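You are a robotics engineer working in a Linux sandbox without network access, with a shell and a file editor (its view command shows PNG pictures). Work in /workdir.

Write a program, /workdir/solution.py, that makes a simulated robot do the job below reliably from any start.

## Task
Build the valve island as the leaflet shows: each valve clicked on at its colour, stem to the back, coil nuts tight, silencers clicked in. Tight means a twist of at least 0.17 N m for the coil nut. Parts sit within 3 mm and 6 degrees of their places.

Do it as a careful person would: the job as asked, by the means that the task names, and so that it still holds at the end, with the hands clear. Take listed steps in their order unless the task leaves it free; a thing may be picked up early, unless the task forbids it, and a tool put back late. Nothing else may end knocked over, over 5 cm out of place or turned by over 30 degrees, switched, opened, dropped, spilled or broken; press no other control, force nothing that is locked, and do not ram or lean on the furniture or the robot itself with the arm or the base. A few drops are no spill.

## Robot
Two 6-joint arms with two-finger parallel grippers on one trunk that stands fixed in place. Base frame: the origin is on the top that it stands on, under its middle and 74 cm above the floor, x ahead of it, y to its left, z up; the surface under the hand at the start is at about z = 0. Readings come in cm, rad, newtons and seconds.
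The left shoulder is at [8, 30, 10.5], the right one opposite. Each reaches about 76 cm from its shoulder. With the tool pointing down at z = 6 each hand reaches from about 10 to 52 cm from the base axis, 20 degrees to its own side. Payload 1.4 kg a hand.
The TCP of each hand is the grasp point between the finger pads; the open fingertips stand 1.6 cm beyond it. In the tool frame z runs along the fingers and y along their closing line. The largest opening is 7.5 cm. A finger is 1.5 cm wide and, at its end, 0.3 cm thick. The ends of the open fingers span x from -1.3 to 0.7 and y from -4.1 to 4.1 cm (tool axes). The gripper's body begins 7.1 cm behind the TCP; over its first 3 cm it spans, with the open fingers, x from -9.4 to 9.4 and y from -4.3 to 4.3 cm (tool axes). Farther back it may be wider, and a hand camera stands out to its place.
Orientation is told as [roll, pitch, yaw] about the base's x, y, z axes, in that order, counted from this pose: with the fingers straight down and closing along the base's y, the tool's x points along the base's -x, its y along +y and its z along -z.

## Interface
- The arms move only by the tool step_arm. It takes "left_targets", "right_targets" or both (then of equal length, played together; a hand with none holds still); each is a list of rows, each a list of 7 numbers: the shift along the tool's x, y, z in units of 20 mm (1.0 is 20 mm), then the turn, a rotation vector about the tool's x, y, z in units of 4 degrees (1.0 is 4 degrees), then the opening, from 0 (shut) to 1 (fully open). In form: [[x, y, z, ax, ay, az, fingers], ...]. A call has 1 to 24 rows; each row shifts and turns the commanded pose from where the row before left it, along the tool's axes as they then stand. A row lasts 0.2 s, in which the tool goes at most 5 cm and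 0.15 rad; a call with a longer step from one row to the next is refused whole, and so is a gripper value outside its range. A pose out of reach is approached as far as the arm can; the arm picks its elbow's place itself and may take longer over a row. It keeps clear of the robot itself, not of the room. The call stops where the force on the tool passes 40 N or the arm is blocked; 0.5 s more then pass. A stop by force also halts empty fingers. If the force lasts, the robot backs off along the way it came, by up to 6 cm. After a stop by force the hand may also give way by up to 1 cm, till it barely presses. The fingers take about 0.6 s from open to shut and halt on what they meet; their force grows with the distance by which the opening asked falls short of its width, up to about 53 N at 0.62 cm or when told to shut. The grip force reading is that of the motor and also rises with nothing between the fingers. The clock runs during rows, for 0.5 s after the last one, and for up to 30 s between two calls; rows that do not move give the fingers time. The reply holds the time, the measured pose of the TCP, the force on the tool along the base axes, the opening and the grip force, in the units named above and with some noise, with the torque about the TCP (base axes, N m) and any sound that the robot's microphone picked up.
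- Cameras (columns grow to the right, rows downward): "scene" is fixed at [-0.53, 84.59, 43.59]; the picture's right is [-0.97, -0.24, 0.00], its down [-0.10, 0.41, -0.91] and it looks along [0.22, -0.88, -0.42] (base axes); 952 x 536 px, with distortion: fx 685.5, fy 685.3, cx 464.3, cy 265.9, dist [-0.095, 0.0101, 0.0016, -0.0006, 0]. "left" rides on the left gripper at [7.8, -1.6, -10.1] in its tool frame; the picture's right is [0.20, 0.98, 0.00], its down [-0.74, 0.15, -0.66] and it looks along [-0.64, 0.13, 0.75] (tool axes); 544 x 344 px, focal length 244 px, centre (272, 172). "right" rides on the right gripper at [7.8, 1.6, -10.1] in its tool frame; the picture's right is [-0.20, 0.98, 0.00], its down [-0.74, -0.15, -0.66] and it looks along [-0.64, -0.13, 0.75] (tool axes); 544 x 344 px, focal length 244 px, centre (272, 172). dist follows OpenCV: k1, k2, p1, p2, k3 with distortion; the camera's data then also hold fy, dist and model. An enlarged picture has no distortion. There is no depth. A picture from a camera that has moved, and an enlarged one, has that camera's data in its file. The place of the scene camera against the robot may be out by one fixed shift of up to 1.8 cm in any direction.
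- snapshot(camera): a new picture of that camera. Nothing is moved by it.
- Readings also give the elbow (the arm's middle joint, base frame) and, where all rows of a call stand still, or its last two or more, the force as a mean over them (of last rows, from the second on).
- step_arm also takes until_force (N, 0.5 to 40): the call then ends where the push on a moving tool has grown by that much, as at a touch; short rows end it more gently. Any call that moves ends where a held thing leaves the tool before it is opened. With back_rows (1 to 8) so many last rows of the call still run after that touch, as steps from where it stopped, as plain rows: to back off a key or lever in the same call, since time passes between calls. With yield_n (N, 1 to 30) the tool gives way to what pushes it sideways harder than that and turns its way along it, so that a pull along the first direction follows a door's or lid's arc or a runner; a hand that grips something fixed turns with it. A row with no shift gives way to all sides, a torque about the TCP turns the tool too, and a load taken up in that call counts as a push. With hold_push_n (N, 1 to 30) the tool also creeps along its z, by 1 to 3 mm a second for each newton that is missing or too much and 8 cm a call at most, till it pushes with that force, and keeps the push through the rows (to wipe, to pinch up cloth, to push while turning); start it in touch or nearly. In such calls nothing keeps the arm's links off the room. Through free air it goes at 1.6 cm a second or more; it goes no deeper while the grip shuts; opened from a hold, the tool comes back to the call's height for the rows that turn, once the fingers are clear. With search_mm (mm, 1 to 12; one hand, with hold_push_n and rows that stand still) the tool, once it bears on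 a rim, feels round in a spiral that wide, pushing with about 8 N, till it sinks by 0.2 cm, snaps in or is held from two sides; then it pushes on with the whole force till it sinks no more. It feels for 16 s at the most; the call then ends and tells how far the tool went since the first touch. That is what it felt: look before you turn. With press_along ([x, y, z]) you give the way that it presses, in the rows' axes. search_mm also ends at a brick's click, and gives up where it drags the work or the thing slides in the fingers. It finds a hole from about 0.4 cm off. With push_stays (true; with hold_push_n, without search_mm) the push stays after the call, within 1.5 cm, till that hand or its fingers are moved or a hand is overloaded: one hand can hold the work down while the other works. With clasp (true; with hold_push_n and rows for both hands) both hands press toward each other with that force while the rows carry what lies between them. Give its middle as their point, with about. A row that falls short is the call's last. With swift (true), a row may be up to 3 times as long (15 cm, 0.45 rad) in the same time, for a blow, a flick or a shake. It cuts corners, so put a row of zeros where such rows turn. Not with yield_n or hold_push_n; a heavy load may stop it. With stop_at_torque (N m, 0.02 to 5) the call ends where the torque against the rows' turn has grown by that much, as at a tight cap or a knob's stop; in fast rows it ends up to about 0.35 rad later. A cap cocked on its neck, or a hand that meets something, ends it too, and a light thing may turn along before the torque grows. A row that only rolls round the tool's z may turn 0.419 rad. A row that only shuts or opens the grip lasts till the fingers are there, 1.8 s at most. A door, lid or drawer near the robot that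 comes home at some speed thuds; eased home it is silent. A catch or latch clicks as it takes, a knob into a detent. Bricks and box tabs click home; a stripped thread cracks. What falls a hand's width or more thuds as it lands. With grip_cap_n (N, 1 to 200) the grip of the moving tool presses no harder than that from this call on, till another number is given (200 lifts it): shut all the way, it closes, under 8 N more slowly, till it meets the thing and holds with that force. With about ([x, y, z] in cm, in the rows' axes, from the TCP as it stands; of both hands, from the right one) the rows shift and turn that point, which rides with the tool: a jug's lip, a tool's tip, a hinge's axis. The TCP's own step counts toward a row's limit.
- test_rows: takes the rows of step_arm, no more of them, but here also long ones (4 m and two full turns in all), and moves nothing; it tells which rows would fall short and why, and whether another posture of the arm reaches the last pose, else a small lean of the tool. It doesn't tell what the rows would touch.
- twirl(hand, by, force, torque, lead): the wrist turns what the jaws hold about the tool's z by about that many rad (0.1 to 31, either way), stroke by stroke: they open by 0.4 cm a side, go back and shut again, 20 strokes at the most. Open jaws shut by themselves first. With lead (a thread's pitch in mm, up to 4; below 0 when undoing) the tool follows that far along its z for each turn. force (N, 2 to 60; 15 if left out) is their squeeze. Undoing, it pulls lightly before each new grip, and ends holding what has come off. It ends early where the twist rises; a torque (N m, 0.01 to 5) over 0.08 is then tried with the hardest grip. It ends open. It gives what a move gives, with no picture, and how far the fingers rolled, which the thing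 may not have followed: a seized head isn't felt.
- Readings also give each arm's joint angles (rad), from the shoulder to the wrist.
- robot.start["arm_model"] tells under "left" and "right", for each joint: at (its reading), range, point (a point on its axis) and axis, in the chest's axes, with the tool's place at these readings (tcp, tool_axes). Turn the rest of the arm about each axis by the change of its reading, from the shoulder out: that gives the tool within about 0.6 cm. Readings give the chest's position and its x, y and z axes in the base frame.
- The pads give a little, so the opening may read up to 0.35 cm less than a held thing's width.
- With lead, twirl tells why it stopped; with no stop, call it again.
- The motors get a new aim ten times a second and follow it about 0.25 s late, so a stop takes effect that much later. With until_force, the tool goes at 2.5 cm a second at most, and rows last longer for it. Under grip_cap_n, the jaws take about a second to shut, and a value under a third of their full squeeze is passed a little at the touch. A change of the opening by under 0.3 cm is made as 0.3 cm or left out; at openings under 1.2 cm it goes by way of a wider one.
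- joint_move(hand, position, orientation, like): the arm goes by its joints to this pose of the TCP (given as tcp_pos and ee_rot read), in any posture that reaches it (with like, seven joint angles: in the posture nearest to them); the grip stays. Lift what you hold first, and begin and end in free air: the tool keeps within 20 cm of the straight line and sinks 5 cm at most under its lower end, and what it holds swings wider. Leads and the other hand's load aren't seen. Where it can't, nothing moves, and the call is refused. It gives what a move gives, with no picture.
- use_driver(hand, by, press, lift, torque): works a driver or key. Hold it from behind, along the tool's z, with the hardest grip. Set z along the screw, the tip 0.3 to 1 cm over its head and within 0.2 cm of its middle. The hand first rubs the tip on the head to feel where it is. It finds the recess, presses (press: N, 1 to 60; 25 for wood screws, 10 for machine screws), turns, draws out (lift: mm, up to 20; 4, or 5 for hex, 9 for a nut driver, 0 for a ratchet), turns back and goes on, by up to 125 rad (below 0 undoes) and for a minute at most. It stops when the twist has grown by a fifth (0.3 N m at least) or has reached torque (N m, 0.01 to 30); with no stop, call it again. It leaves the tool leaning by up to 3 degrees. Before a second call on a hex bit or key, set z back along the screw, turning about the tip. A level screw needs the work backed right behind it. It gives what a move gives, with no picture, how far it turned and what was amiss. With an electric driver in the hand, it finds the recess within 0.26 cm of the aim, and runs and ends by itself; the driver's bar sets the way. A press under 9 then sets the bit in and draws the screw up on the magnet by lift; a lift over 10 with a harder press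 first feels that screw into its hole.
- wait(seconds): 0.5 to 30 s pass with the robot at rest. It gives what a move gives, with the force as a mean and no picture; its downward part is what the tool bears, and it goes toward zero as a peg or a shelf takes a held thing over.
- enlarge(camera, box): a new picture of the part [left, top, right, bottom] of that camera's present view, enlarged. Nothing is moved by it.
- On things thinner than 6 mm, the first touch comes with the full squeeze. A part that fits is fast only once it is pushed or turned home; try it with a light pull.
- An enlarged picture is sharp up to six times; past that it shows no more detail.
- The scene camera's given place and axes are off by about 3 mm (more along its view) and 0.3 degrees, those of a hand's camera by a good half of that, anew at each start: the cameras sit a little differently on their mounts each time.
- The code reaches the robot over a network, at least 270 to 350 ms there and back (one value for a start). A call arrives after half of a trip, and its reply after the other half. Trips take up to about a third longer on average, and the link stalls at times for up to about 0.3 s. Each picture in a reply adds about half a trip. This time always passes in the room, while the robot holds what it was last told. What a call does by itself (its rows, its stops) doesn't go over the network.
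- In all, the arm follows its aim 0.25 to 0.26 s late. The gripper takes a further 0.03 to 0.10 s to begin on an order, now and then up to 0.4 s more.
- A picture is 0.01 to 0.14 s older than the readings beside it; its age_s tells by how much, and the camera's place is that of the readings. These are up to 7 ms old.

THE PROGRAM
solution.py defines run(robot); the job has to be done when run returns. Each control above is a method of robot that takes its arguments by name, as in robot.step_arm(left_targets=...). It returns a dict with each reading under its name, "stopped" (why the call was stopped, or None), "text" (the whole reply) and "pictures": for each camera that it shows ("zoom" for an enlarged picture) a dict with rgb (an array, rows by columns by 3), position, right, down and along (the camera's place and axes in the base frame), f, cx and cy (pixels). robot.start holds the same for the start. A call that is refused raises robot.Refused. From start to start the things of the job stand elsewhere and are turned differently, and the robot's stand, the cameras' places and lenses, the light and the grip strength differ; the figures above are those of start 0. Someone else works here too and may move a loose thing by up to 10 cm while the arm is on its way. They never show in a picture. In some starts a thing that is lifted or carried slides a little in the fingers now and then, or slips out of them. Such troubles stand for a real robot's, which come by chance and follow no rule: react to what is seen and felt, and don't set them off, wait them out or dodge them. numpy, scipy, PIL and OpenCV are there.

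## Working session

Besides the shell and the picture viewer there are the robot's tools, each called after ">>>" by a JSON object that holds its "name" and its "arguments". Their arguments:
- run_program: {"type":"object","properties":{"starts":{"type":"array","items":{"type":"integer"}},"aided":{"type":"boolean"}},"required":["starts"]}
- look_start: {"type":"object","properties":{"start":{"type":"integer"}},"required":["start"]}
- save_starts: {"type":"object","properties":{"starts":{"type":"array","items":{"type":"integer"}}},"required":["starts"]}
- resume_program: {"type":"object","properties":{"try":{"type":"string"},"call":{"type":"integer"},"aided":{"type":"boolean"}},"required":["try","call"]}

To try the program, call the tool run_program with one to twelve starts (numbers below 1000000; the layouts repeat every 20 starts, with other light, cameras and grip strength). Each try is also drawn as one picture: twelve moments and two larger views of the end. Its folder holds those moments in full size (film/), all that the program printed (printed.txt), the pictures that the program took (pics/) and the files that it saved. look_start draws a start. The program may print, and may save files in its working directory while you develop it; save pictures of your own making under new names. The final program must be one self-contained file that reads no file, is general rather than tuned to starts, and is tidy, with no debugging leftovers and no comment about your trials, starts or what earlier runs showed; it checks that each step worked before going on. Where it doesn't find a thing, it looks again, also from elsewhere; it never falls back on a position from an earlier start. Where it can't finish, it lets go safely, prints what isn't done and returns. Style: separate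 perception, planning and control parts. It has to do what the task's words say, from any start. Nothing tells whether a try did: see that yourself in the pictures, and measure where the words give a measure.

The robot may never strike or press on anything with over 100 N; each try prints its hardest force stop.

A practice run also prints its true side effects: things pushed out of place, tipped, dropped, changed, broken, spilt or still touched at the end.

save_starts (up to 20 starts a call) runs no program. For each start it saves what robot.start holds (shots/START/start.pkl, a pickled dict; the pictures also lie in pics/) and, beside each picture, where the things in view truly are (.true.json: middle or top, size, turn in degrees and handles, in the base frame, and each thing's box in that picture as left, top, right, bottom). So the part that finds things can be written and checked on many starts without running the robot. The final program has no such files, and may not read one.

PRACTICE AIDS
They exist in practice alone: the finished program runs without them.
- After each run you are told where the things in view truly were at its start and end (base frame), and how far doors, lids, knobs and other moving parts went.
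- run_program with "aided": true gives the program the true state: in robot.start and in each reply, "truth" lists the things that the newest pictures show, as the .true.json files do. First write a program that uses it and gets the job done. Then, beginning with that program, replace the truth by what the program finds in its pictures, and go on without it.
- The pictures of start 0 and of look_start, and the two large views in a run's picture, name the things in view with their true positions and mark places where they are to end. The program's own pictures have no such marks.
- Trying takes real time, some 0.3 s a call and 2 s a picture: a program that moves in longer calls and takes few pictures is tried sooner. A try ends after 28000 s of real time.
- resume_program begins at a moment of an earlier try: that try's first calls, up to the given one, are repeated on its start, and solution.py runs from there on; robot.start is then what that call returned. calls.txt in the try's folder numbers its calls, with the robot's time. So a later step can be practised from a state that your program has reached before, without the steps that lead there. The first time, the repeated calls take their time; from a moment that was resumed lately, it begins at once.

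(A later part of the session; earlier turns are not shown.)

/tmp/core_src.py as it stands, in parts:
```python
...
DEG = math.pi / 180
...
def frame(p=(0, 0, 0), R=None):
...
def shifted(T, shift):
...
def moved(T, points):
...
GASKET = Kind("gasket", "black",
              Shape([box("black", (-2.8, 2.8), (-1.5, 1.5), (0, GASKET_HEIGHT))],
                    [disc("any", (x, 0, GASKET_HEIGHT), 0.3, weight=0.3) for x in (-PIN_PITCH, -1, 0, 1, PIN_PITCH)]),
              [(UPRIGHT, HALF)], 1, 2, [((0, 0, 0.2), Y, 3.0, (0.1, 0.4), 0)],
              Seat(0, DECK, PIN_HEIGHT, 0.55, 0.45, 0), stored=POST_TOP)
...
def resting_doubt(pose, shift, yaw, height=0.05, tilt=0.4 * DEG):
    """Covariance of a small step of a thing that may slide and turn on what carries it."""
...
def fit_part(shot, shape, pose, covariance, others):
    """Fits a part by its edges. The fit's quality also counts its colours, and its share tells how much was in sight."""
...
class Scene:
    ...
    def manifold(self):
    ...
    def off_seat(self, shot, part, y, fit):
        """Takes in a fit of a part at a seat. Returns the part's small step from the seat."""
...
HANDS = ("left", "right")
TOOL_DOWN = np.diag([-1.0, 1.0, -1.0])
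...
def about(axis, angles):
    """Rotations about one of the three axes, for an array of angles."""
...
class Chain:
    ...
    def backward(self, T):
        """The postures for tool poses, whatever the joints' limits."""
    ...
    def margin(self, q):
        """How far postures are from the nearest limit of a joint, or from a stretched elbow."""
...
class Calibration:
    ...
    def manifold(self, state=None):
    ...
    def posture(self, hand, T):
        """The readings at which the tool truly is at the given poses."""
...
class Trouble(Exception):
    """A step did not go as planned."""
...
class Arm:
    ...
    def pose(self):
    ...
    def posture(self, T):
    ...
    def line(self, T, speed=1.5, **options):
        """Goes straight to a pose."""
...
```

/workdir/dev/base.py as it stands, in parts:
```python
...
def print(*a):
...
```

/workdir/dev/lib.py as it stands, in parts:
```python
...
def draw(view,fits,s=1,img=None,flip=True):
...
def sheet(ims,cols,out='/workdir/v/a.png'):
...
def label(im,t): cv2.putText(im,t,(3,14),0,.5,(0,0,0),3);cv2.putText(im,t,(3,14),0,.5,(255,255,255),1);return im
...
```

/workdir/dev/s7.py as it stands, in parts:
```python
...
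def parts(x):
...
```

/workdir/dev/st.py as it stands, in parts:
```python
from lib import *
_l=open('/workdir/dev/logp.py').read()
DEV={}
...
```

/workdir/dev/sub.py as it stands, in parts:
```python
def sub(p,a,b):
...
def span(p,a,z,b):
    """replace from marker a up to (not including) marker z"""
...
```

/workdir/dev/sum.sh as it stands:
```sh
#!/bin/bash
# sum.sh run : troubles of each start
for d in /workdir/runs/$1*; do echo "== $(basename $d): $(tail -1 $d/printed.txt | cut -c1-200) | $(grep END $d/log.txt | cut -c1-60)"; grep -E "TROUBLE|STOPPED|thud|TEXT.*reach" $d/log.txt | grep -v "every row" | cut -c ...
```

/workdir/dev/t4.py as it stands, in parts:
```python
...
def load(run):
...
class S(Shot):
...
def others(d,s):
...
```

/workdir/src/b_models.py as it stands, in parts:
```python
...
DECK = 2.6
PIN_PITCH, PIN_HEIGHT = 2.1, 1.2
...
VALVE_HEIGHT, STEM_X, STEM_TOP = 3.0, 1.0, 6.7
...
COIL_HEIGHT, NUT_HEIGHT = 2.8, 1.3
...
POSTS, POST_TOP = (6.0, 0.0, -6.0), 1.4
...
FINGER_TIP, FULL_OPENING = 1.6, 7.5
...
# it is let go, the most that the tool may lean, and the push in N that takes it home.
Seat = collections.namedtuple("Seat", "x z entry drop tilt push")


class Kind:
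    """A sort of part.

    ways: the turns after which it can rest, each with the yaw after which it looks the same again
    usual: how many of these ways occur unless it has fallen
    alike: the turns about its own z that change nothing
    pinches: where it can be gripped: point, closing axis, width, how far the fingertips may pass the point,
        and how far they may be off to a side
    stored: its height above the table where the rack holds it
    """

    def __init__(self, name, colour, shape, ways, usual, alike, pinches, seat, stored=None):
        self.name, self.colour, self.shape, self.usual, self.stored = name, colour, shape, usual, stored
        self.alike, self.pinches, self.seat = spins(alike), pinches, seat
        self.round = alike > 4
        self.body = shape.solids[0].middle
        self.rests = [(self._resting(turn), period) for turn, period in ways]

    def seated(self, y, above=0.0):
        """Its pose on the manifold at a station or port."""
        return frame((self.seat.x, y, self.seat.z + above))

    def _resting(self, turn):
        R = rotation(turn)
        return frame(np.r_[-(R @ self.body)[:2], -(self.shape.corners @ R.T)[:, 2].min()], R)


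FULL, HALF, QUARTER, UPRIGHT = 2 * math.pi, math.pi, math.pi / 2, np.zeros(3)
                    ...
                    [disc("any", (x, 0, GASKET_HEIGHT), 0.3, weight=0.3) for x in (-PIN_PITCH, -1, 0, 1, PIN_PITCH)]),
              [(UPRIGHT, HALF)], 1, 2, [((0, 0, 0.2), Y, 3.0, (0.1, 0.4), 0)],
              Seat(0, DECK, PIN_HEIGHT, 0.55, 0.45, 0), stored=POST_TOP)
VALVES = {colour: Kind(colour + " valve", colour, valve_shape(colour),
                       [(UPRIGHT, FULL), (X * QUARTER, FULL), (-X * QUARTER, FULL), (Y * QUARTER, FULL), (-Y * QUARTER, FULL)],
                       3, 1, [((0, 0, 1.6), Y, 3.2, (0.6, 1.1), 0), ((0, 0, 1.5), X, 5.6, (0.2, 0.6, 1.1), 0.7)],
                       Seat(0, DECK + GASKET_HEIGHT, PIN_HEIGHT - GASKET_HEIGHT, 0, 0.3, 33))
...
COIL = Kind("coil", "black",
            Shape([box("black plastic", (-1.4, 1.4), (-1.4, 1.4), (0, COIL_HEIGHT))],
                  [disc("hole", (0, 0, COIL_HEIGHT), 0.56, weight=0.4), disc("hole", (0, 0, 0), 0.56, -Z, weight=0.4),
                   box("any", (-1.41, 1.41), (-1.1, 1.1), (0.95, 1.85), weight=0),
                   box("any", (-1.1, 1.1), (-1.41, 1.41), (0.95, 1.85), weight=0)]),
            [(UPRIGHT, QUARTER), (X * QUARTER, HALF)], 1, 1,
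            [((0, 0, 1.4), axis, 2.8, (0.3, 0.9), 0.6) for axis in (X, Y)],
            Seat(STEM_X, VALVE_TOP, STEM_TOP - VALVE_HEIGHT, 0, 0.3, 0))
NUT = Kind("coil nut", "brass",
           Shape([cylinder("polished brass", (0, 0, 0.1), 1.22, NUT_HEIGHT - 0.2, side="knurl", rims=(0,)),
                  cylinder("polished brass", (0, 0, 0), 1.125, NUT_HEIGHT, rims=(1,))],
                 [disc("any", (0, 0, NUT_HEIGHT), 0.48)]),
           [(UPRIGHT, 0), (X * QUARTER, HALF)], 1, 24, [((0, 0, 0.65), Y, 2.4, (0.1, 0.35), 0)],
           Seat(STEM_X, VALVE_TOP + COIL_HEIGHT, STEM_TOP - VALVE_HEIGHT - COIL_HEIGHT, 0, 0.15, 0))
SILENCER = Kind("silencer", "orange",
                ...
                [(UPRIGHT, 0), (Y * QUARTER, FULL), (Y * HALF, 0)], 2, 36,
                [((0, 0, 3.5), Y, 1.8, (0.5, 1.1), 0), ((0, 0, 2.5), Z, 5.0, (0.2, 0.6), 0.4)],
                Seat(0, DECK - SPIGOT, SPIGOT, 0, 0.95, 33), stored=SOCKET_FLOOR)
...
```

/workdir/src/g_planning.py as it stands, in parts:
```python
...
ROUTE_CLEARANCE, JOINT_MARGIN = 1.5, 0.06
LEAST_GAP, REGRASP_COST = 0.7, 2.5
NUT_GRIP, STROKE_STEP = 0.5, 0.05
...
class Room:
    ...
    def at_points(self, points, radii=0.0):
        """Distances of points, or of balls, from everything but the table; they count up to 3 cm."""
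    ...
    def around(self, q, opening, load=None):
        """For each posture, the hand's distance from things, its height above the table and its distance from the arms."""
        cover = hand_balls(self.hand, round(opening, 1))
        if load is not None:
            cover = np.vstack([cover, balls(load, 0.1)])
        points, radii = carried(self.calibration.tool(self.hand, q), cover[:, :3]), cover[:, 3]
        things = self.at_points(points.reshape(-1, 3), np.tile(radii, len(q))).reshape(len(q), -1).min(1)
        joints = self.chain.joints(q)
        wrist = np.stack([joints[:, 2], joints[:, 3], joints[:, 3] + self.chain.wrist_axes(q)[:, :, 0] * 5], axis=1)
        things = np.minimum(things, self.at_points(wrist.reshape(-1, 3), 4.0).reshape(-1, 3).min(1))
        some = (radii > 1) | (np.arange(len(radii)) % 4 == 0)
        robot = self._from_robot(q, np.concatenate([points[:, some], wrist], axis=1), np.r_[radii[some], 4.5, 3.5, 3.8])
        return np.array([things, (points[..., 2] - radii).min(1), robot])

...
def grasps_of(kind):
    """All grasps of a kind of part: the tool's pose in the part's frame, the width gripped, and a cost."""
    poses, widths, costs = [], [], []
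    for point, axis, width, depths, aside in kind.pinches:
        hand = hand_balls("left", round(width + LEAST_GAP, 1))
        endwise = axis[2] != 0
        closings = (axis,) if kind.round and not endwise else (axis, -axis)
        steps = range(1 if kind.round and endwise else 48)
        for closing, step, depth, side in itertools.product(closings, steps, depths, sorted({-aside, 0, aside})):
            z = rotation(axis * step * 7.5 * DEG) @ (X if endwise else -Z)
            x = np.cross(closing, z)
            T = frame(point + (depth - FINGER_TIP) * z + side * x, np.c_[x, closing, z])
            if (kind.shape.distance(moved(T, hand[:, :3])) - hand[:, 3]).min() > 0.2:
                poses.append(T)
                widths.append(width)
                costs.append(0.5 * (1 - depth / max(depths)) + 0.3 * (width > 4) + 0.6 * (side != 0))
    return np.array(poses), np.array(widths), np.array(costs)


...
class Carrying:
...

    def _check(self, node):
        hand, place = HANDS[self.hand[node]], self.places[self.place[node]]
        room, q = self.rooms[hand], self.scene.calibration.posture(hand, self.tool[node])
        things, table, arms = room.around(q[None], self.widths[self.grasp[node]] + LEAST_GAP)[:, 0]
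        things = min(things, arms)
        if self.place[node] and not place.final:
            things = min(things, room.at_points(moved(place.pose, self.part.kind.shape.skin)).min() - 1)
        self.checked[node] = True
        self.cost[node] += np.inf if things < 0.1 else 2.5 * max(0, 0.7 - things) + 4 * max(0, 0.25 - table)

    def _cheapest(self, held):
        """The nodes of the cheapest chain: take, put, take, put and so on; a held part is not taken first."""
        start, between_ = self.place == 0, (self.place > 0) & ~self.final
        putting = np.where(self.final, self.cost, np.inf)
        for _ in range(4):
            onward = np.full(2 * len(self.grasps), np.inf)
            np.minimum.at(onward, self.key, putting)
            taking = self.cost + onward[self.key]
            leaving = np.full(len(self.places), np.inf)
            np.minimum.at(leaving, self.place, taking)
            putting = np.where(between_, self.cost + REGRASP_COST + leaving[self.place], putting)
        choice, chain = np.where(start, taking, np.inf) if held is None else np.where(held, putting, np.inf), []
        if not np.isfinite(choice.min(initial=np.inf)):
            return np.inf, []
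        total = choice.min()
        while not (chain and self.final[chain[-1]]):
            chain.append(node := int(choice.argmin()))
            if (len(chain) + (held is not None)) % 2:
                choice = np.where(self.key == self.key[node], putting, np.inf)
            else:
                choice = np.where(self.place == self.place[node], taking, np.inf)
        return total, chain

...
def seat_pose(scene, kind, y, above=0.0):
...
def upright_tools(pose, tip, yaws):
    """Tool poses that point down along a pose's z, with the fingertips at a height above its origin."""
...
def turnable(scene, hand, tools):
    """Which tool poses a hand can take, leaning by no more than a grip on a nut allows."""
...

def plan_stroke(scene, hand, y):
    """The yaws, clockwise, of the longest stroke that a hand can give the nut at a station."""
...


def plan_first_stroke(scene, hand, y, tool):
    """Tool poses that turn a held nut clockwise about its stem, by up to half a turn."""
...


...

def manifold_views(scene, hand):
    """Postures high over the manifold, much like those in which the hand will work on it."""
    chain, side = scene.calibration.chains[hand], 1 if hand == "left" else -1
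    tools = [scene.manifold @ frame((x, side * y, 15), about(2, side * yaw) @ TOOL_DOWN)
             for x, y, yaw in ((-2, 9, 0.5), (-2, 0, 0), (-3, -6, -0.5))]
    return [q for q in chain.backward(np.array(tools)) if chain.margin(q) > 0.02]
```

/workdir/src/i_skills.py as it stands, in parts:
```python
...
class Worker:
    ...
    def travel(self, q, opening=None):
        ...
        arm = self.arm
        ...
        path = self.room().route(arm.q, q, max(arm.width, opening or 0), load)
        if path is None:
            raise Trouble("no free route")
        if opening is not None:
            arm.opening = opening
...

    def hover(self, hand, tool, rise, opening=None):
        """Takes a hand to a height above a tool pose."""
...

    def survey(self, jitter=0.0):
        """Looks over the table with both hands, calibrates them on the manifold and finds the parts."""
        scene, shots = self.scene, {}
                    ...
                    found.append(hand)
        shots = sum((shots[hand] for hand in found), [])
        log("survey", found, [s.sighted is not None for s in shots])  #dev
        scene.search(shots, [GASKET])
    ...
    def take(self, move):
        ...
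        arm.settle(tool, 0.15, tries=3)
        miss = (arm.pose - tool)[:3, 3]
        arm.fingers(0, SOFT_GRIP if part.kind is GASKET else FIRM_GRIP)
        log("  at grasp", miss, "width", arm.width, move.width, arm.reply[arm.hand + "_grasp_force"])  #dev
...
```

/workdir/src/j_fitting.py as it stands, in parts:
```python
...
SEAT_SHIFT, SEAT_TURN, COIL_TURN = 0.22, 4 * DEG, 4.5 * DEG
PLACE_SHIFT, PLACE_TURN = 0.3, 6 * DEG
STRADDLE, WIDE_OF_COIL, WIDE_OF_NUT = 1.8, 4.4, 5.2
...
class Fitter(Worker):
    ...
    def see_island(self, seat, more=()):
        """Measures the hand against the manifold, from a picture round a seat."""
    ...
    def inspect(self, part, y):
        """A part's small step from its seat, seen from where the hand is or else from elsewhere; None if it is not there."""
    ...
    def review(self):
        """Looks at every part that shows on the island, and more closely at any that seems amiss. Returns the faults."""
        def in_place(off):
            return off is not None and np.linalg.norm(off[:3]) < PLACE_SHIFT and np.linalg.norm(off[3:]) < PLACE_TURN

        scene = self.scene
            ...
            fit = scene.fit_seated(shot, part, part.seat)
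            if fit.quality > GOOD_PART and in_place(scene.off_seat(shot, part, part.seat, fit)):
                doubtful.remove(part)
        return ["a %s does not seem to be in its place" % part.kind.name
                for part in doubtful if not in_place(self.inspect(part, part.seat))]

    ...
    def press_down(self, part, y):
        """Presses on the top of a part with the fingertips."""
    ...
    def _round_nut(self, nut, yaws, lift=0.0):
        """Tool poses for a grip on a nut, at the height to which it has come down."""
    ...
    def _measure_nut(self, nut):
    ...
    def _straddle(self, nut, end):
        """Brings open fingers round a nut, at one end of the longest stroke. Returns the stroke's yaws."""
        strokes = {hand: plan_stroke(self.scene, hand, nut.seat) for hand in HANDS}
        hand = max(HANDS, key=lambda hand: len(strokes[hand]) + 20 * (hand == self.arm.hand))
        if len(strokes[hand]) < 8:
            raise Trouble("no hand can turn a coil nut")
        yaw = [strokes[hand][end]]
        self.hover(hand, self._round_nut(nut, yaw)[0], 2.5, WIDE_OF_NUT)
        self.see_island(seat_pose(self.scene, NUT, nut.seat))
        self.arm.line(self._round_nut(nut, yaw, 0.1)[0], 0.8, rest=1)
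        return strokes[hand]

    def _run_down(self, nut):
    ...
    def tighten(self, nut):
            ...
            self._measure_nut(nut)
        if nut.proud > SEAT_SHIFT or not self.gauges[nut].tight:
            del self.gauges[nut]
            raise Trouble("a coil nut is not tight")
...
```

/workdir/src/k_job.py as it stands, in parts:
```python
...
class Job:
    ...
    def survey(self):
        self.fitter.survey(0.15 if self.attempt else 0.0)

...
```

```bash
cd /workdir; dev/sum.sh 037_start13 20; dev/sum.sh 037_start14 20; grep -E "survey" runs/037_start1[34]/log.txt | cut -c1-250; cat layouts.txt | head -30; cat dev/lib.py
```

```text
== 037_start13: Not done: the right arm would meet the robot; not mounted: 1 x red valve; not mounted: 1 x yellow valve; not mounted: 1 x blue valve; not mounted: 3 x coil; not mounted: 3 x coil nut; not mounted: 2 x | [361 c170 p34] END real 287 s cpu 52
[323 c153 p34]    TEXT right hand out of reach, approached as far as the arm can: row 1 (row 1: the arm would meet the robot's body; short by 0.5 cm and 0.017 rad)
[323 c153 p34] TROUBLE the right arm was stopped: out of reach
[323 c154 p34]    TEXT right hand would fall short: row 1, 2, 3, 4, 5, 6, 7, 8 (row 1: the arm would meet the robot's body; short by 0.6 cm and 0.017 rad; no clear postur
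[328 c158 p34]    TEXT right hand would fall short: row 2, 3 (row 2: the arm would meet the robot's body; short by 0.4 cm and 0.0 rad; no clear posture reaches the last p
[328 c158 p34] TROUBLE the right arm would meet the robot
[332 c161 p34]    TEXT right hand would fall short: row 9, 10, 11 (row 9: the arm would meet the robot's body; short by 1.5 cm and 0.035 rad; no clear posture reaches the
[332 c161 p34] TROUBLE the right arm would meet the robot
[336 c164 p34]    TEXT right hand would fall short: row 16, 17, 18, 19 (row 16: the arm would meet the robot's body; short by 0.8 cm and 0.035 rad; no clear posture reach
[336 c164 p34] TROUBLE the right arm would meet the robot
[336 c165 p34]    TEXT right hand would fall short: row 11, 12, 13 (row 11: the arm would meet the robot's body; short by 0.5 cm and 0.017 rad; no clear posture reaches t
[336 c165 p34] TROUBLE the right arm would meet the robot
[336 c166 p34]    TEXT right hand would fall short: row 11, 12, 13 (row 11: the arm would meet the robot's body; short by 0.5 cm and 0.017 rad; no clear posture reaches t
[336 c166 p34] TROUBLE the right arm would meet the robot
[336 c167 p34]    TEXT right hand would fall short: row 11, 12, 13 (row 11: the arm would meet the robot's body; short by 0.5 cm and 0.017 rad; no clear posture reaches t
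[336 c167 p34] TROUBLE the right arm would meet the robot
[336 c168 p34]    TEXT right hand would fall short: row 11, 12, 13 (row 11: the arm would meet the robot's body; short by 0.5 cm and 0.017 rad; no clear posture reaches t
[336 c168 p34] TROUBLE the right arm would meet the robot
== 037_start14: Not done: no free route; not mounted: 3 x coil; not mounted: 3 x coil nut; not mounted: 2 x silencer | [588 c295 p62] END real 428 s cpu 96
[588 c295 p62] TROUBLE no free route
[588 c295 p62] TROUBLE no free route
[588 c295 p62] TROUBLE no free route
[588 c295 p62] TROUBLE no free route
[588 c295 p62] TROUBLE no free route
[588 c295 p62] TROUBLE no free route
[588 c295 p62] TROUBLE no free route
[588 c295 p62] TROUBLE no free route
runs/037_start13/log.txt:[120 c46 p15] survey ['left', 'right'] [False, True, True, False, False, False, True, False, True, True, False, False, True, True, True]
runs/037_start13/log.txt:[120 c46 p15] STATE survey
runs/037_start14/log.txt:[115 c45 p15] survey ['left'] [False, False, True, True, False, True, True, True, True]
runs/037_start14/log.txt:[115 c45 p15] STATE survey
--- start 0
   baffle nut [20.7, -37.0, 9.4] [3.0, 3.0, 1.6] -90.0 0 
   black gasket [43.2, 11.8, 1.6] [3.0, 5.6, 0.4] -90.0 0 
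   black gasket [43.2, 17.8, 1.6] [3.0, 5.6, 0.4] -90.0 0 
   black gasket [43.2, 23.8, 1.6] [3.0, 5.6, 0.4] -90.0 0 
   blue valve [32.9, 25.1, 1.6] [3.2, 5.6, 6.7] 129.0 90 
   bowl guard [20.7, -37.0, 7.7] [5.8, 5.8, 7.8] -90.0 0 
   coil nut [13.6, 20.4, 0.7] [2.4, 2.4, 1.3] -145.0 0 
   coil nut [17.9, 30.4, 0.7] [2.4, 2.4, 1.3] 109.0 0 
   coil nut [31.5, 40.2, 0.7] [2.4, 2.4, 1.3] -71.0 0 
   filter bowl [20.7, -37.0, 8.2] [4.4, 4.4, 7.6] -90.0 0 
   red valve [33.6, 9.7, 1.6] [3.2, 5.6, 6.7] -39.0 90 
   silencer [43.2, 0.8, 2.9] [1.9, 1.9, 5.0] -90.0 0 
   silencer [43.2, 5.8, 2.9] [1.9, 1.9, 5.0] -90.0 0 
   solenoid coil [15.9, -12.4, 1.4] [2.8, 2.8, 2.8] -139.0 0 
   solenoid coil [29.4, -5.6, 1.4] [2.8, 2.8, 2.8] -143.0 0 
   yellow valve [32.9, 33.0, 3.4] [3.2, 5.6, 6.7] -93.0 0 
--- start 1
   air filter leaflet [47.6, -34.0, 13.3] [42.0, 19.3, 26.5] -90.0 0 
   black gasket [43.2, 16.8, 1.6] [3.0, 5.6, 0.4] -90.0 0 
   black gasket [43.2, 22.8, 1.6] [3.0, 5.6, 0.4] -90.0 0 
   black gasket [43.3, 28.5, 1.6] [3.0, 5.6, 0.4] -88.0 0 
   blue valve [33.7, 19.5, 1.6] [3.2, 5.6, 6.7] 50.0 90 
   bowl guard [20.7, -32.0, 7.7] [5.8, 5.8, 7.8] -90.0 0 
   coil nut [12.7, 37.1, 0.7] [2.4, 2.4, 1.3] -101.0 0 
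   coil nut [19.2, 45.3, 0.7] [2.4, 2.4, 1.3] 67.0 0 
   coil nut [31.8, 42.7, 0.7] [2.4, 2.4, 1.3] 66.0 0 
   filter bowl [20.7, -32.0, 8.2] [4.4, 4.4, 7.6] -90.0 0 
   red valve [33.2, 10.2, 3.4] [3.2, 5.6, 6.7] -89.0 0 
   silencer [39.3, 5.3, 0.9] [1.9, 1.9, 5.0] -106.0 91 
import glob,os,pickle,sys,time,json
_src=''.join(open(f).read() for f in sorted(glob.glob('/workdir/src/[a-y]_*.py')))
def show(*a): pass
def log(*a): pass
def truth_of(*a): return ''
open('/tmp/core_src.py','w').write(_src)
exec(compile(_src,'/tmp/core_src.py','exec'))
np.set_printoptions(precision=3,suppress=True,linewidth=170)
def rpose(r,h):
    a=r[h+'_ee_rot'];return frame(r[h+'_tcp_pos'],rotation(Z*a[2])@rotation(Y*a[1])@rotation(X*a[0])@np.diag([-1.,1,-1]))
def rcam(p):
    U,_,V=np.linalg.svd(np.c_[p['right'],p['down'],p['along']]);return frame(p['position'],U@V)
def draw(view,fits,s=1,img=None,flip=True):
    im=np.clip(view.rgb*view.balance,0,255).astype(np.uint8)[:,:,::-1].copy() if img is None else img
    if s!=1 and img is None: im=cv2.resize(im,None,fx=s,fy=s,interpolation=cv2.INTER_CUBIC)
    for f in fits:
        e=f.edges
        if e is None: continue
        px=view.project(moved(inverse(e.camera)@f.pose,e.points));w=e.nearest(e.linearised(f.pose)[0],1.5)[1]
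        for p,k in zip(px,w): cv2.circle(im,(int((p[0]*s-.5)*16),int((p[1]*s-.5)*16)),12,(0,255,0) if k>.4 else (255,0,255),-1,cv2.LINE_AA,4)
    return im[::-1,::-1].copy() if flip else im
def sheet(ims,cols,out='/workdir/v/a.png'):
    H=max(i.shape[0] for i in ims);W=max(i.shape[1] for i in ims)
    ims=[cv2.copyMakeBorder(i,0,H-i.shape[0],0,W-i.shape[1],cv2.BORDER_CONSTANT) for i in ims]
    while len(ims)%cols: ims.append(np.zeros_like(ims[0]))
    cv2.imwrite(out,np.vstack([np.hstack(ims[i:i+cols]) for i in range(0,len(ims),cols)]))
def label(im,t): cv2.putText(im,t,(3,14),0,.5,(0,0,0),3);cv2.putText(im,t,(3,14),0,.5,(255,255,255),1);return im
def load_survey(path):
    d=pickle.load(open(path,'rb'))
    for s in d['shots']: s['pic']['rgb']=cv2.imdecode(s['pic']['rgb'],1)
    return d
```

```bash
cd /workdir; sed -n '/STATE p3/,$p' runs/037_start13/log.txt | cut -c1-260 | head -20; sed -n '/start 13/,/start 15/p' layouts.txt; sed -n '150,172p' runs/037_start13/calls.txt | cut -c1-200
```

```text
[273 c130 p30] STATE p3
[279 c133 p31] take red valve right shift [-0.08 -0.16 -0.04] tilt 0 open 6.3 q 0.80 TRUTH [35.3, -9.6, 1.6] yaw 118.0 tilt 90 err [-0.15 -0.1  -0.05] -> None
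[286 c138 p31]   at grasp [0.08 0.02 0.04] width 5.58 5.6 51.0
[289 c140 p32]   grip q 0.85 share 1.00 [ 0.08 -0.05  0.04  0.2   0.05 -0.16]
[300 c144 p33]   grip q 0.87 share 1.00 [ 0.01  0.    0.01  0.05 -0.37  0.15]
[322 c152 p34] take red valve right shift [-0.51 -0.15  0.01] tilt 37 open 7.5 q 0.81 TRUTH [18.4, -21.7, 1.6] yaw -90.0 tilt 90 err [-0.42 -0.04  0.01] -> None
[323 c153 p34]    TEXT right hand out of reach, approached as far as the arm can: row 1 (row 1: the arm would meet the robot's body; short by 0.5 cm and 0.017 rad)
[323 c153 p34] TROUBLE the right arm was stopped: out of reach
[323 c154 p34]    TEXT right hand would fall short: row 1, 2, 3, 4, 5, 6, 7, 8 (row 1: the arm would meet the robot's body; short by 0.6 cm and 0.017 rad; no clear posture reaches the last pose from here; it does with the t
[328 c158 p34]    TEXT right hand would fall short: row 2, 3 (row 2: the arm would meet the robot's body; short by 0.4 cm and 0.0 rad; no clear posture reaches the last pose from here; it does with the tool turned by [0.017
[328 c158 p34] TROUBLE the right arm would meet the robot
[332 c161 p34]    TEXT right hand would fall short: row 9, 10, 11 (row 9: the arm would meet the robot's body; short by 1.5 cm and 0.035 rad; no clear posture reaches the last pose from here; it does with the tool turned by
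[332 c161 p34] TROUBLE the right arm would meet the robot
[336 c164 p34]    TEXT right hand would fall short: row 16, 17, 18, 19 (row 16: the arm would meet the robot's body; short by 0.8 cm and 0.035 rad; no clear posture reaches the last pose from here; it does with the tool tur
[336 c164 p34] TROUBLE the right arm would meet the robot
[336 c165 p34]    TEXT right hand would fall short: row 11, 12, 13 (row 11: the arm would meet the robot's body; short by 0.5 cm and 0.017 rad; no clear posture reaches the last pose from here; it does with the tool turned 
[336 c165 p34] TROUBLE the right arm would meet the robot
[336 c166 p34]    TEXT right hand would fall short: row 11, 12, 13 (row 11: the arm would meet the robot's body; short by 0.5 cm and 0.017 rad; no clear posture reaches the last pose from here; it does with the tool turned 
[336 c166 p34] TROUBLE the right arm would meet the robot
[336 c167 p34]    TEXT right hand would fall short: row 11, 12, 13 (row 11: the arm would meet the robot's body; short by 0.5 cm and 0.017 rad; no clear posture reaches the last pose from here; it does with the tool turned 
--- start 13
   black gasket [48.2, -3.2, 1.6] [3.0, 5.6, 0.4] -90.0 0 
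   black gasket [48.2, 2.8, 1.6] [3.0, 5.6, 0.4] -90.0 0 
   black gasket [48.2, 8.8, 1.6] [3.0, 5.6, 0.4] -90.0 0 
   blue valve [38.9, 5.3, 1.6] [3.2, 5.6, 6.7] -105.0 90 
   coil nut [22.1, 18.5, 0.7] [2.4, 2.4, 1.3] -160.0 0 
   coil nut [23.3, 10.6, 0.7] [2.4, 2.4, 1.3] -27.0 0 
   coil nut [46.4, 20.8, 0.7] [2.4, 2.4, 1.3] 136.0 0 
   red valve [35.3, -9.6, 1.6] [3.2, 5.6, 6.7] 118.0 90 
   silencer [48.2, -14.2, 2.9] [1.9, 1.9, 5.0] -90.0 0 
   silencer [51.9, -12.0, 0.9] [1.9, 1.9, 5.0] -92.0 91 
   solenoid coil [26.2, -20.2, 1.4] [2.8, 2.8, 2.8] 73.0 0 
   solenoid coil [34.4, -20.9, 1.4] [2.8, 2.8, 2.8] -83.0 0 
   solenoid coil [42.7, -18.8, 1.4] [2.8, 2.8, 2.8] 166.0 0 
   valve ball [43.7, 36.0, 2.1] [2.2, 2.2, 2.2] -90.0 0 
   valve ball [43.7, 40.4, 2.1] [2.2, 2.2, 2.2] -90.0 0 
   yellow valve [40.0, 14.6, 3.4] [3.2, 5.6, 6.7] -113.0 0 
--- start 14
   air filter leaflet [52.6, -39.0, 13.3] [42.0, 19.3, 26.5] -90.0 0 
   baffle nut [25.7, -37.0, 9.4] [3.0, 3.0, 1.6] -90.0 0 
   black gasket [48.2, 11.8, 1.6] [3.0, 5.6, 0.4] -90.0 0 
   black gasket [48.2, 23.8, 1.6] [3.0, 5.6, 0.4] -90.0 0 
   black gasket [48.4, 17.7, 1.6] [3.0, 5.6, 0.4] -90.0 0 
   blue valve [37.8, 17.7, 1.6] [3.2, 5.6, 6.7] 173.0 90 
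   coil nut [11.8, 20.6, 0.7] [2.4, 2.4, 1.3] -138.0 0 
   coil nut [20.7, 34.6, 0.7] [2.4, 2.4, 1.3] 166.0 0 
   coil nut [46.8, 36.0, 0.7] [2.4, 2.4, 1.3] -121.0 0 
   red valve [41.1, 7.4, 1.6] [3.2, 5.6, 6.7] -59.0 90 
   silencer [43.4, 1.3, 0.9] [1.9, 1.9, 5.0] 55.0 91 
   silencer [48.2, 5.8, 2.9] [1.9, 1.9, 5.0] -90.0 0 
   solenoid coil [12.9, 2.0, 1.4] [2.8, 2.8, 2.8] -112.0 0 
   solenoid coil [33.2, -3.0, 1.4] [2.8, 2.8, 2.8] -118.0 0 
   solenoid coil [38.9, -7.8, 1.4] [2.8, 2.8, 2.8] 59.0 0 
   yellow valve [32.5, 32.0, 3.4] [3.2, 5.6, 6.7] -72.0 0 
--- start 15
150 317.5 s step_arm
151 322.1 s step_arm
152 322.4 s enlarge
153 323.6 s step_arm
154 323.8 s test_rows
155 324.1 s test_rows
156 327.1 s step_arm
157 328.1 s joint_move
158 329.0 s test_rows
159 329.3 s test_rows
160 332.1 s step_arm
161 333.2 s test_rows
162 333.5 s test_rows
163 336.3 s step_arm
164 338.1 s test_rows
165 343.3 s test_rows
166 347.9 s test_rows
167 352.8 s test_rows
168 357.8 s test_rows
169 358.1 s test_rows
170 361.5 s step_arm
```

```bash
cd /workdir/dev; cat > /tmp/p1.py <<'E'
import sys;sys.path.insert(0,'/workdir/dev')
from sub import *
# 1 pinches
sub('b_models.py','''Seat = collections.namedtuple("Seat", "x z entry drop tilt push")
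''','''Seat = collections.namedtuple("Seat", "x z entry drop tilt push")

# Where a part can be gripped: point, closing axis, width, how far the fingertips may pass the point, how far they
# may be off to a side, and what it costs to choose this.
Pinch = collections.namedtuple("Pinch", "point axis width depths aside cost")
''')
sub('b_models.py','''    pinches: where it can be gripped: point, closing axis, width, how far the fingertips may pass the point,
        and how far they may be off to a side
''','')
sub('b_models.py','''              [(UPRIGHT, HALF)], 1, 2, [((0, 0, 0.2), Y, 3.0, (0.1, 0.4), 0)],
              Seat(0, DECK, PIN_HEIGHT, 0.55, 0.45, 0), stored=POST_TOP)''','''              [(UPRIGHT, HALF)], 1, 2,
              [Pinch((0, 0, 0.2), Y, 3.0, (0.1, 0.3, 0.5), 0, 0), Pinch((0, 0, 0.2), X, 5.6, (0.1, 0.3, 0.5), 0, 2.5)],
              Seat(0, DECK, PIN_HEIGHT, 0.7, 0.45, 0), stored=POST_TOP)''')
sub('b_models.py','''                       3, 1, [((0, 0, 1.6), Y, 3.2, (0.6, 1.1), 0), ((0, 0, 1.5), X, 5.6, (0.2, 0.6, 1.1), 0.7)],''','''                       3, 1, [Pinch((0, 0, 1.6), Y, 3.2, (0.6, 1.1), 0, 0), Pinch((0, 0, 1.5), X, 5.6, (0.2, 0.6, 1.1), 0.7, 0.3)],''')
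sub('b_models.py','[((0, 0, 1.4), axis, 2.8, (0.3, 0.9), 0.6) for axis in (X, Y)]','[Pinch((0, 0, 1.4), axis, 2.8, (0.3, 0.9), 0.6, 0) for axis in (X, Y)]')
sub('b_models.py','[((0, 0, 0.65), Y, 2.4, (0.1, 0.35), 0)]','[Pinch((0, 0, 0.65), Y, 2.4, (0.1, 0.35), 0, 0)]')
sub('b_models.py','STEM_TOP - VALVE_HEIGHT - COIL_HEIGHT, 0, 0.15, 0))','STEM_TOP - VALVE_HEIGHT - COIL_HEIGHT, 0, 0.15, 22))')
sub('b_models.py','[((0, 0, 3.5), Y, 1.8, (0.5, 1.1), 0), ((0, 0, 2.5), Z, 5.0, (0.2, 0.6), 0.4)]','[Pinch((0, 0, 3.5), Y, 1.8, (0.5, 1.1), 0, 0), Pinch((0, 0, 2.5), Z, 5.0, (0.2, 0.6), 0.4, 0.3)]')
sub('g_planning.py','for point, axis, width, depths, aside in kind.pinches:','for point, axis, width, depths, aside, cost in kind.pinches:')
sub('g_planning.py','costs.append(0.5 * (1 - depth / max(depths)) + 0.3 * (width > 4) + 0.6 * (side != 0))',
 'costs.append(cost + 0.5 * (1 - depth / max(depths)) + 0.6 * (side != 0) + 6 * max(0, OVERLAP - depth - point[2]))')
sub('g_planning.py','LEAST_GAP, REGRASP_COST = 0.7, 2.5','LEAST_GAP, OVERLAP, REGRASP_COST = 0.7, 0.7, 2.5')
sub('i_skills.py','''        miss = (arm.pose - tool)[:3, 3]
''','''        overlap = moved(part.pose, part.kind.shape.corners)[:, 2].max() - moved(tool, FINGER_TIP * Z)[2]
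        sink = max(0, OVERLAP - 0.1 - overlap) + 0.15 * min(part.mishaps, 2)
        if sink > 0:
            arm.line(shifted(tool, -sink * Z), 0.3, rest=1, free=False)
        miss = (arm.pose - tool)[:3, 3]  #dev
''')
# 3 self collision
sub('g_planning.py','''        some = (radii > 1) | (np.arange(len(radii)) % 4 == 0)
''','''        some = (radii > 1) | (np.arange(len(radii)) % 4 == 0)
        some[ConvexHull(cover[:, :3]).vertices] = True
''')
span('g_planning.py','    def _check(self, node):','    def _cheapest','''    def _check(self, node):
        hand, place = HANDS[self.hand[node]], self.places[self.place[node]]
        room, tool = self.rooms[hand], self.tool[node]
        q = self.scene.calibration.posture(hand, [tool, shifted(tool, place.rise * Z)])
        things, table, arms = room.around(q, self.widths[self.grasp[node]] + LEAST_GAP).min(1)
        if self.place[node] and not place.final:
            things = min(things, room.at_points(moved(place.pose, self.part.kind.shape.skin)).min() - 1)
        self.checked[node] = True
        self.cost[node] += np.maximum(0, (0.7 - things, 0.25 - table, ROUTE_CLEARANCE - arms)) @ (2.5, 4, 1.5)
        if min(things, arms) < 0.1:
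            self.cost[node] = np.inf

''')
sub('i_skills.py','''        if path is None:
            raise Trouble("no free route")''','''        if path is None:
            arm.chain.barred.append(q)
            raise Trouble("no free route")''')
# 4 far views
span('g_planning.py','def manifold_views',None,'''def manifold_views(scene, hand):
    """Postures high over the manifold, much like those in which the hand will work on it; or facing it from afar."""
    chain, side = scene.calibration.chains[hand], 1 if hand == "left" else -1
    tools = [scene.manifold @ frame((x, side * y, 15), about(2, side * yaw) @ TOOL_DOWN)
             for x, y, yaw in ((-2, 9, 0.5), (-2, 0, 0), (-3, -6, -0.5))]
    views = [q for q in chain.backward(np.array(tools)) if chain.margin(q) > 0.02]
    x, y, _ = scene.manifold[:3, 3] - chain.base
    if math.hypot(x, y) > 35:
        waist = chain.signs[0] * math.atan2(y, x)
        views += [np.array([waist + 0.3 * side * turn, 0.3, 1.4, 1.3, 1.57, side * turn]) for turn in (0, 0.3, 0.6)]
    return views[:3]
''')
sub('i_skills.py','''    def survey(self, jitter=0.0):
        """Looks over the table with both hands, calibrates them on the manifold and finds the parts."""''','''    def survey(self, jitter, hands):
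        """Looks over the table with both hands, calibrates at least so many of them on the manifold and finds the parts."""''')
sub('i_skills.py','''        shots = sum((shots[hand] for hand in found), [])
''','''        if len(found) < hands:
            raise Trouble("the manifold was not seen by both hands")
        shots = sum((shots[hand] for hand in found), [])
''')
sub('k_job.py','self.fitter.survey(0.15 if self.attempt else 0.0)','self.fitter.survey(0.15 if self.attempt else 0.0, 2 if self.attempt < 2 else 1)')
# 5 review
sub('j_fitting.py','''        def in_place(off):
            return off is not None and np.linalg.norm(off[:3]) < PLACE_SHIFT and np.linalg.norm(off[3:]) < PLACE_TURN
''','''        def in_place(part, off):
            if off is not None and part.kind is COIL:
                return abs(off[5]) < PLACE_TURN
            return off is not None and np.linalg.norm(off[:3]) < PLACE_SHIFT and np.linalg.norm(off[3:]) < PLACE_TURN
''')
sub('j_fitting.py','in_place(scene.off_seat(','in_place(part, scene.off_seat(')
sub('j_fitting.py','in_place(self.inspect(','in_place(part, self.inspect(')
# 6 strokes
sub('j_fitting.py','''        strokes = {hand: plan_stroke(self.scene, hand, nut.seat) for hand in HANDS}
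        hand = max(HANDS, key=lambda hand: len(strokes[hand]) + 20 * (hand == self.arm.hand))
        if len(strokes[hand]) < 8:
            raise Trouble("no hand can turn a coil nut")
        yaw = [strokes[hand][end]]
        self.hover(hand, self._round_nut(nut, yaw)[0], 2.5, WIDE_OF_NUT)
        self.see_island(seat_pose(self.scene, NUT, nut.seat))
        self.arm.line(self._round_nut(nut, yaw, 0.1)[0], 0.8, rest=1)
        return strokes[hand]
''','''        hand, yaws = plan_strokes(self.scene, nut.seat)
        if len(yaws) < 8:
            raise Trouble("no hand can turn a coil nut")
        self.hover(hand, self._round_nut(nut, yaws)[end], 2.5, WIDE_OF_NUT)
        self.see_island(seat_pose(self.scene, NUT, nut.seat))
        self.arm.line(self._round_nut(nut, yaws, 0.1)[end], 0.8, rest=1)
        return yaws
''')
span('g_planning.py','def plan_stroke(','def plan_first_stroke','''def plan_strokes(scene, y):
    """The hand for the nut at a station, and the yaws, clockwise, of its longest stroke. The nearer hand is steadier."""
    seat, yaws, choices = seat_pose(scene, NUT, y), np.arange(FULL, -FULL, -STROKE_STEP), []
    for hand, chain in scene.calibration.chains.items():
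        runs, count = ndimage.label(turnable(scene, hand, upright_tools(seat, NUT_GRIP, yaws)))
        stroke = max((yaws[runs == n + 1] for n in range(count)), key=len, default=yaws[:0])
        choices.append((min(len(stroke), 40) - 0.5 * np.linalg.norm(seat[:3, 3] - chain.base), hand, stroke))
    return max(choices, key=lambda choice: choice[0])[1:]


''')
sub('j_fitting.py','''        if nut.proud > SEAT_SHIFT or not self.gauges[nut].tight:
''','''        if nut.proud > SEAT_SHIFT and self.gauges[nut].tight:
            self.press_down(nut, nut.seat)
            self._measure_nut(nut)
        if nut.proud > SEAT_SHIFT or not self.gauges[nut].tight:
''')
E
python /tmp/p1.py && cat t5.py t6.py | head -60; cat m.sh
```

```text
from t4 import *
rng=np.random.default_rng(0);out={}
for run in sorted(glob.glob('../runs/031_start[468]')+['../runs/031_start11']):
    for i,d in enumerate(load(run)):
        if d['name'] not in KN: continue
        if d['name']!='silencer' and i%3: continue
        s=S(d);k=KN[d['name']]
        f=fit_part(s,k.shape,d['pose'],spread(.25,3*DEG),others(d,s))
        out[run[-7:],i]=(d['name'],d['n'],f.quality,f.pose)
pickle.dump(out,open('/tmp/%s.pkl'%sys.argv[1],'wb'))
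if len(sys.argv)>2:
    old=pickle.load(open('/tmp/%s.pkl'%sys.argv[2],'rb'))
    for n in KN:
        K=[k for k in out if out[k][0]==n];a=np.array([old[k][2] for k in K]);b=np.array([out[k][2] for k in K]);sh=[np.linalg.norm((out[k][3]-old[k][3])[:3,3]) for k in K]
        if K: print(n,len(K),np.percentile(a,[0,10,50]).round(2),np.percentile(b,[0,10,50]).round(2),np.percentile(sh,[50,90,100]).round(2))
    print([(k[0][-2:],out[k][1],round(old[k][2],2),round(out[k][2],2)) for k in out if out[k][0]=='silencer' and min(old[k][2],out[k][2])<.62])
from t4 import *
ims=[]
for r,n in((6,111),(8,103),(11,118),(4,112)):
    d=[d for d in load('../runs/031_start%d'%r) if d['n']==n][-1];s=S(d)
    f=fit_part(s,KN[d['name']].shape,d['pose'],spread(.25,3*DEG),others(d,s));ims.append(label(draw(s.view,[f]),'%d %d %.2f %.2f'%(r,n,f.quality,d['q'])))
sheet(ims,2)
#!/bin/bash
# m.sh run cols n1 n2 ... : sheet of fitted pictures
d=$(ls -d /workdir/runs/$1* | head -1); c=$2; shift 2
python - $d $c "$@" <<'P'
import sys,cv2,numpy as np,glob,os
d=sys.argv[1];c=int(sys.argv[2]);ims=[]
for n in sys.argv[3:]:
    f=d+'/f%03d.jpg'%int(n) if n.isdigit() else d+'/'+n
    im=cv2.imread(f)
    if im is None: print('no',f);continue
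    cv2.putText(im,n,(3,14),0,.5,(0,0,0),3);cv2.putText(im,n,(3,14),0,.5,(255,255,255),1);ims.append(im)
H=max(i.shape[0] for i in ims);W=max(i.shape[1] for i in ims)
ims=[cv2.copyMakeBorder(i,0,H-i.shape[0],0,W-i.shape[1],0) for i in ims]
while len(ims)%c: ims.append(ims[0]*0)
cv2.imwrite('/workdir/v/a.png',np.vstack([np.hstack(ims[i:i+c]) for i in range(0,len(ims),c)]))
P
```

```bash
cd /workdir/dev; grep -nE "take|at grasp|locate|find|TROUBLE" ../runs/037_start21/log.txt | cut -c1-220 | head -50; cat > t7.py <<'E'
from t4 import *
ims=[]
for n in (32,34,35,38,41,45):
    ds=[d for d in load('../runs/037_start21') if d['n']==n and d['name']=='gasket']
    if not ds: continue
    d=ds[-1];s=S(d);k=GASKET;o=others(d,s)
    f0=fit_part(s,k.shape,d['pose'],resting_doubt(d['pose'],.4,6*DEG),o)
    t=time.time()
    f=fit_part(s,k.shape,d['pose'],resting_doubt(d['pose'],.4,8*DEG,.4,14*DEG),o)
    g=fit_part(s,k.shape,f.pose,resting_doubt(f.pose,.3,6*DEG,.3,8*DEG),o)
    print(n,'%.2f %.2f %.2f %.2f'%(d['q'],f0.quality,f.quality,g.quality),[ (moved(x.pose,k.body),round(math.degrees(math.acos(x.pose[2,2])))) for x in (f0,f,g)],time.time()-t)
    ims.append(label(draw(s.view,[g]),'%d'%n))
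sheet(ims,3)
E
python t7.py
```

```text
3:[137 c48 p16] take gasket left shift [ 0.21 -0.26  0.07] tilt 0 open 5.0 q 0.91 TRUTH [43.2, 22.8, 1.6] yaw -90.0 tilt 0 err [ 0.1  -0.29  0.08] -> 0.0
4:[145 c52 p16]   at grasp [ 0.07 -0.06  0.11] width 0.0 3.0 20.1
5:[145 c52 p16] TROUBLE the gasket was not gripped well
6:[152 c58 p17] take gasket left shift [0.23 0.01 0.14] tilt 0 open 5.0 q 0.94 TRUTH [43.3, 28.5, 1.6] yaw -88.0 tilt 0 err [ 0.02 -0.07  0.15] -> 0.0
7:[163 c64 p17]   at grasp [-0.08 -0.03 -0.04] width 0.0 3.0 11.7
8:[163 c64 p17] TROUBLE the gasket was not gripped well
9:[170 c70 p18] take gasket left shift [-0.05  0.05 -0.03] tilt 0 open 5.0 q 0.91 TRUTH [43.3, 28.5, 1.6] yaw -88.0 tilt 0 err [-0.04 -0.02  0.11] -> -5.8
10:[178 c75 p18]   at grasp [ 0.05 -0.03  0.01] width 2.93 3.0 14.9
18:[207 c94 p23] take gasket left shift [ 0.01 -0.13  0.07] tilt 0 open 5.0 q 0.91 TRUTH [43.2, 16.8, 1.6] yaw -90.0 tilt 0 err [ 0.11 -0.17  0.07] -> 0.0
19:[219 c100 p23]   at grasp [-0.13  0.07  0.04] width 0.0 3.0 6.0
20:[219 c100 p23] TROUBLE the gasket was not gripped well
21:[226 c106 p24] take gasket left shift [0.02 0.17 0.08] tilt 0 open 5.0 q 0.92 TRUTH [43.2, 22.7, 1.6] yaw -90.0 tilt 0 err [ 0.13 -0.02  0.16] -> 0.0
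22:[234 c110 p24]   at grasp [-0.01  0.04  0.03] width 0.0 3.0 11.1
23:[234 c110 p24] TROUBLE the gasket was not gripped well
24:[241 c116 p25] take gasket left shift [-0.03 -0.13  0.01] tilt 0 open 5.0 q 0.92 TRUTH [43.2, 16.8, 1.6] yaw -90.0 tilt 0 err [ 0.09 -0.3   0.08] -> 0.0
25:[249 c120 p25]   at grasp [ 0.05 -0.05  0.08] width 0.0 3.0 10.2
26:[249 c120 p25] TROUBLE the gasket was not gripped well
27:[256 c126 p26] take gasket left shift [0.12 0.23 0.08] tilt 0 open 5.0 q 0.93 TRUTH [43.2, 16.8, 1.6] yaw -90.0 tilt 0 err [ 0.22 -0.07  0.16] -> 0.0
28:[264 c130 p26]   at grasp [-0.07 -0.   -0.  ] width 0.0 3.0 45.9
29:[264 c130 p26] TROUBLE the gasket was not gripped well
30:[272 c136 p27] take gasket left shift [-0.05 -0.    0.02] tilt 0 open 5.0 q 0.91 TRUTH [43.2, 22.7, 1.6] yaw -90.0 tilt 0 err [ 0.08 -0.02  0.18] -> 5.8
31:[278 c140 p27]   at grasp [ 0.1  -0.01  0.04] width 2.93 3.0 15.3
39:[312 c162 p32] locate failed 0.20 1.00 [43.42 16.73  1.76] TRUTH [43.2, 15.7, 1.5] yaw -91.0 tilt 30 err [0.22 1.03 0.26]
40:[312 c162 p32] TROUBLE the gasket is not where it was
41:[316 c165 p33] find gasket [43.42 16.73  0.  ] 1 0
42:[322 c168 p34] take gasket left shift [-0.07 -0.13 -0.11] tilt 0 open 3.7 q 0.76 TRUTH [43.2, 15.7, 1.5] yaw -91.0 tilt 30 err [ 0.11 -0.16  0.02] -> 0.0
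43:[331 c173 p34]   at grasp [-0.06  0.05  0.03] width 0.0 3.0 45.8
44:[331 c173 p34] TROUBLE the gasket was not gripped well
45:[338 c179 p35] take gasket left shift [-0.06 -1.02  0.04] tilt 7 open 3.7 q 0.75 TRUTH [43.1, 14.8, 1.3] yaw -90.0 tilt 18 err [ 0.15 -0.28  0.26] -> 0.0
46:[338 c179 p35] TROUBLE the gasket has moved
47:[349 c188 p38] TROUBLE no gasket can be gripped
48:[357 c195 p41] locate failed 0.53 1.00 [43.24 14.65  1.65] TRUTH [43.1, 14.8, 1.3] yaw -90.0 tilt 18 err [ 0.14 -0.15  0.35]
49:[357 c195 p41] TROUBLE the gasket is not where it was
50:[362 c198 p42] find gasket [43.24 14.65  0.  ] 1 0
51:[371 c205 p45] locate failed 0.53 0.80 [43.63 14.46  0.81] TRUTH [43.1, 14.8, 1.3] yaw -90.0 tilt 18 err [ 0.53 -0.34 -0.49]
52:[371 c205 p45] TROUBLE the gasket is not where it was
53:[375 c208 p46] find gasket [43.63 14.46  0.  ] 1 0
54:[385 c215 p49] TROUBLE no gasket can be gripped
55:[395 c222 p52] TROUBLE no gasket can be gripped
32 0.20 0.20 0.17 0.18 [(array([43.209, 16.664,  1.763]), 1), (array([43.196, 17.166,  1.857]), 3), (array([43.187, 17.163,  1.873]), 3)] 0.04723381996154785
34 0.76 0.57 0.58 0.58 [(array([43.329, 15.544,  1.484]), 0), (array([43.381, 15.551,  1.376]), 1), (array([43.379, 15.551,  1.367]), 1)] 0.04851198196411133
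35 0.75 0.58 0.70 0.70 [(array([43.141, 14.532,  1.552]), 0), (array([43.218, 14.556,  1.529]), 16), (array([43.217, 14.556,  1.531]), 16)] 0.06562542915344238
38 0.66 0.54 0.78 0.78 [(array([43.229, 14.668,  1.679]), 0), (array([43.4  , 14.709,  1.497]), 18), (array([43.401, 14.709,  1.494]), 18)] 0.05401492118835449
41 0.53 0.54 0.78 0.78 [(array([43.246, 14.629,  1.646]), 0), (array([43.28 , 14.512,  1.485]), 18), (array([43.281, 14.512,  1.484]), 18)] 0.0549929141998291
45 0.53 0.52 0.73 0.73 [(array([43.567, 14.099,  0.814]), 0), (array([43.46 , 14.852,  1.384]), 18), (array([43.462, 14.862,  1.398]), 18)] 0.05876660346984863
```

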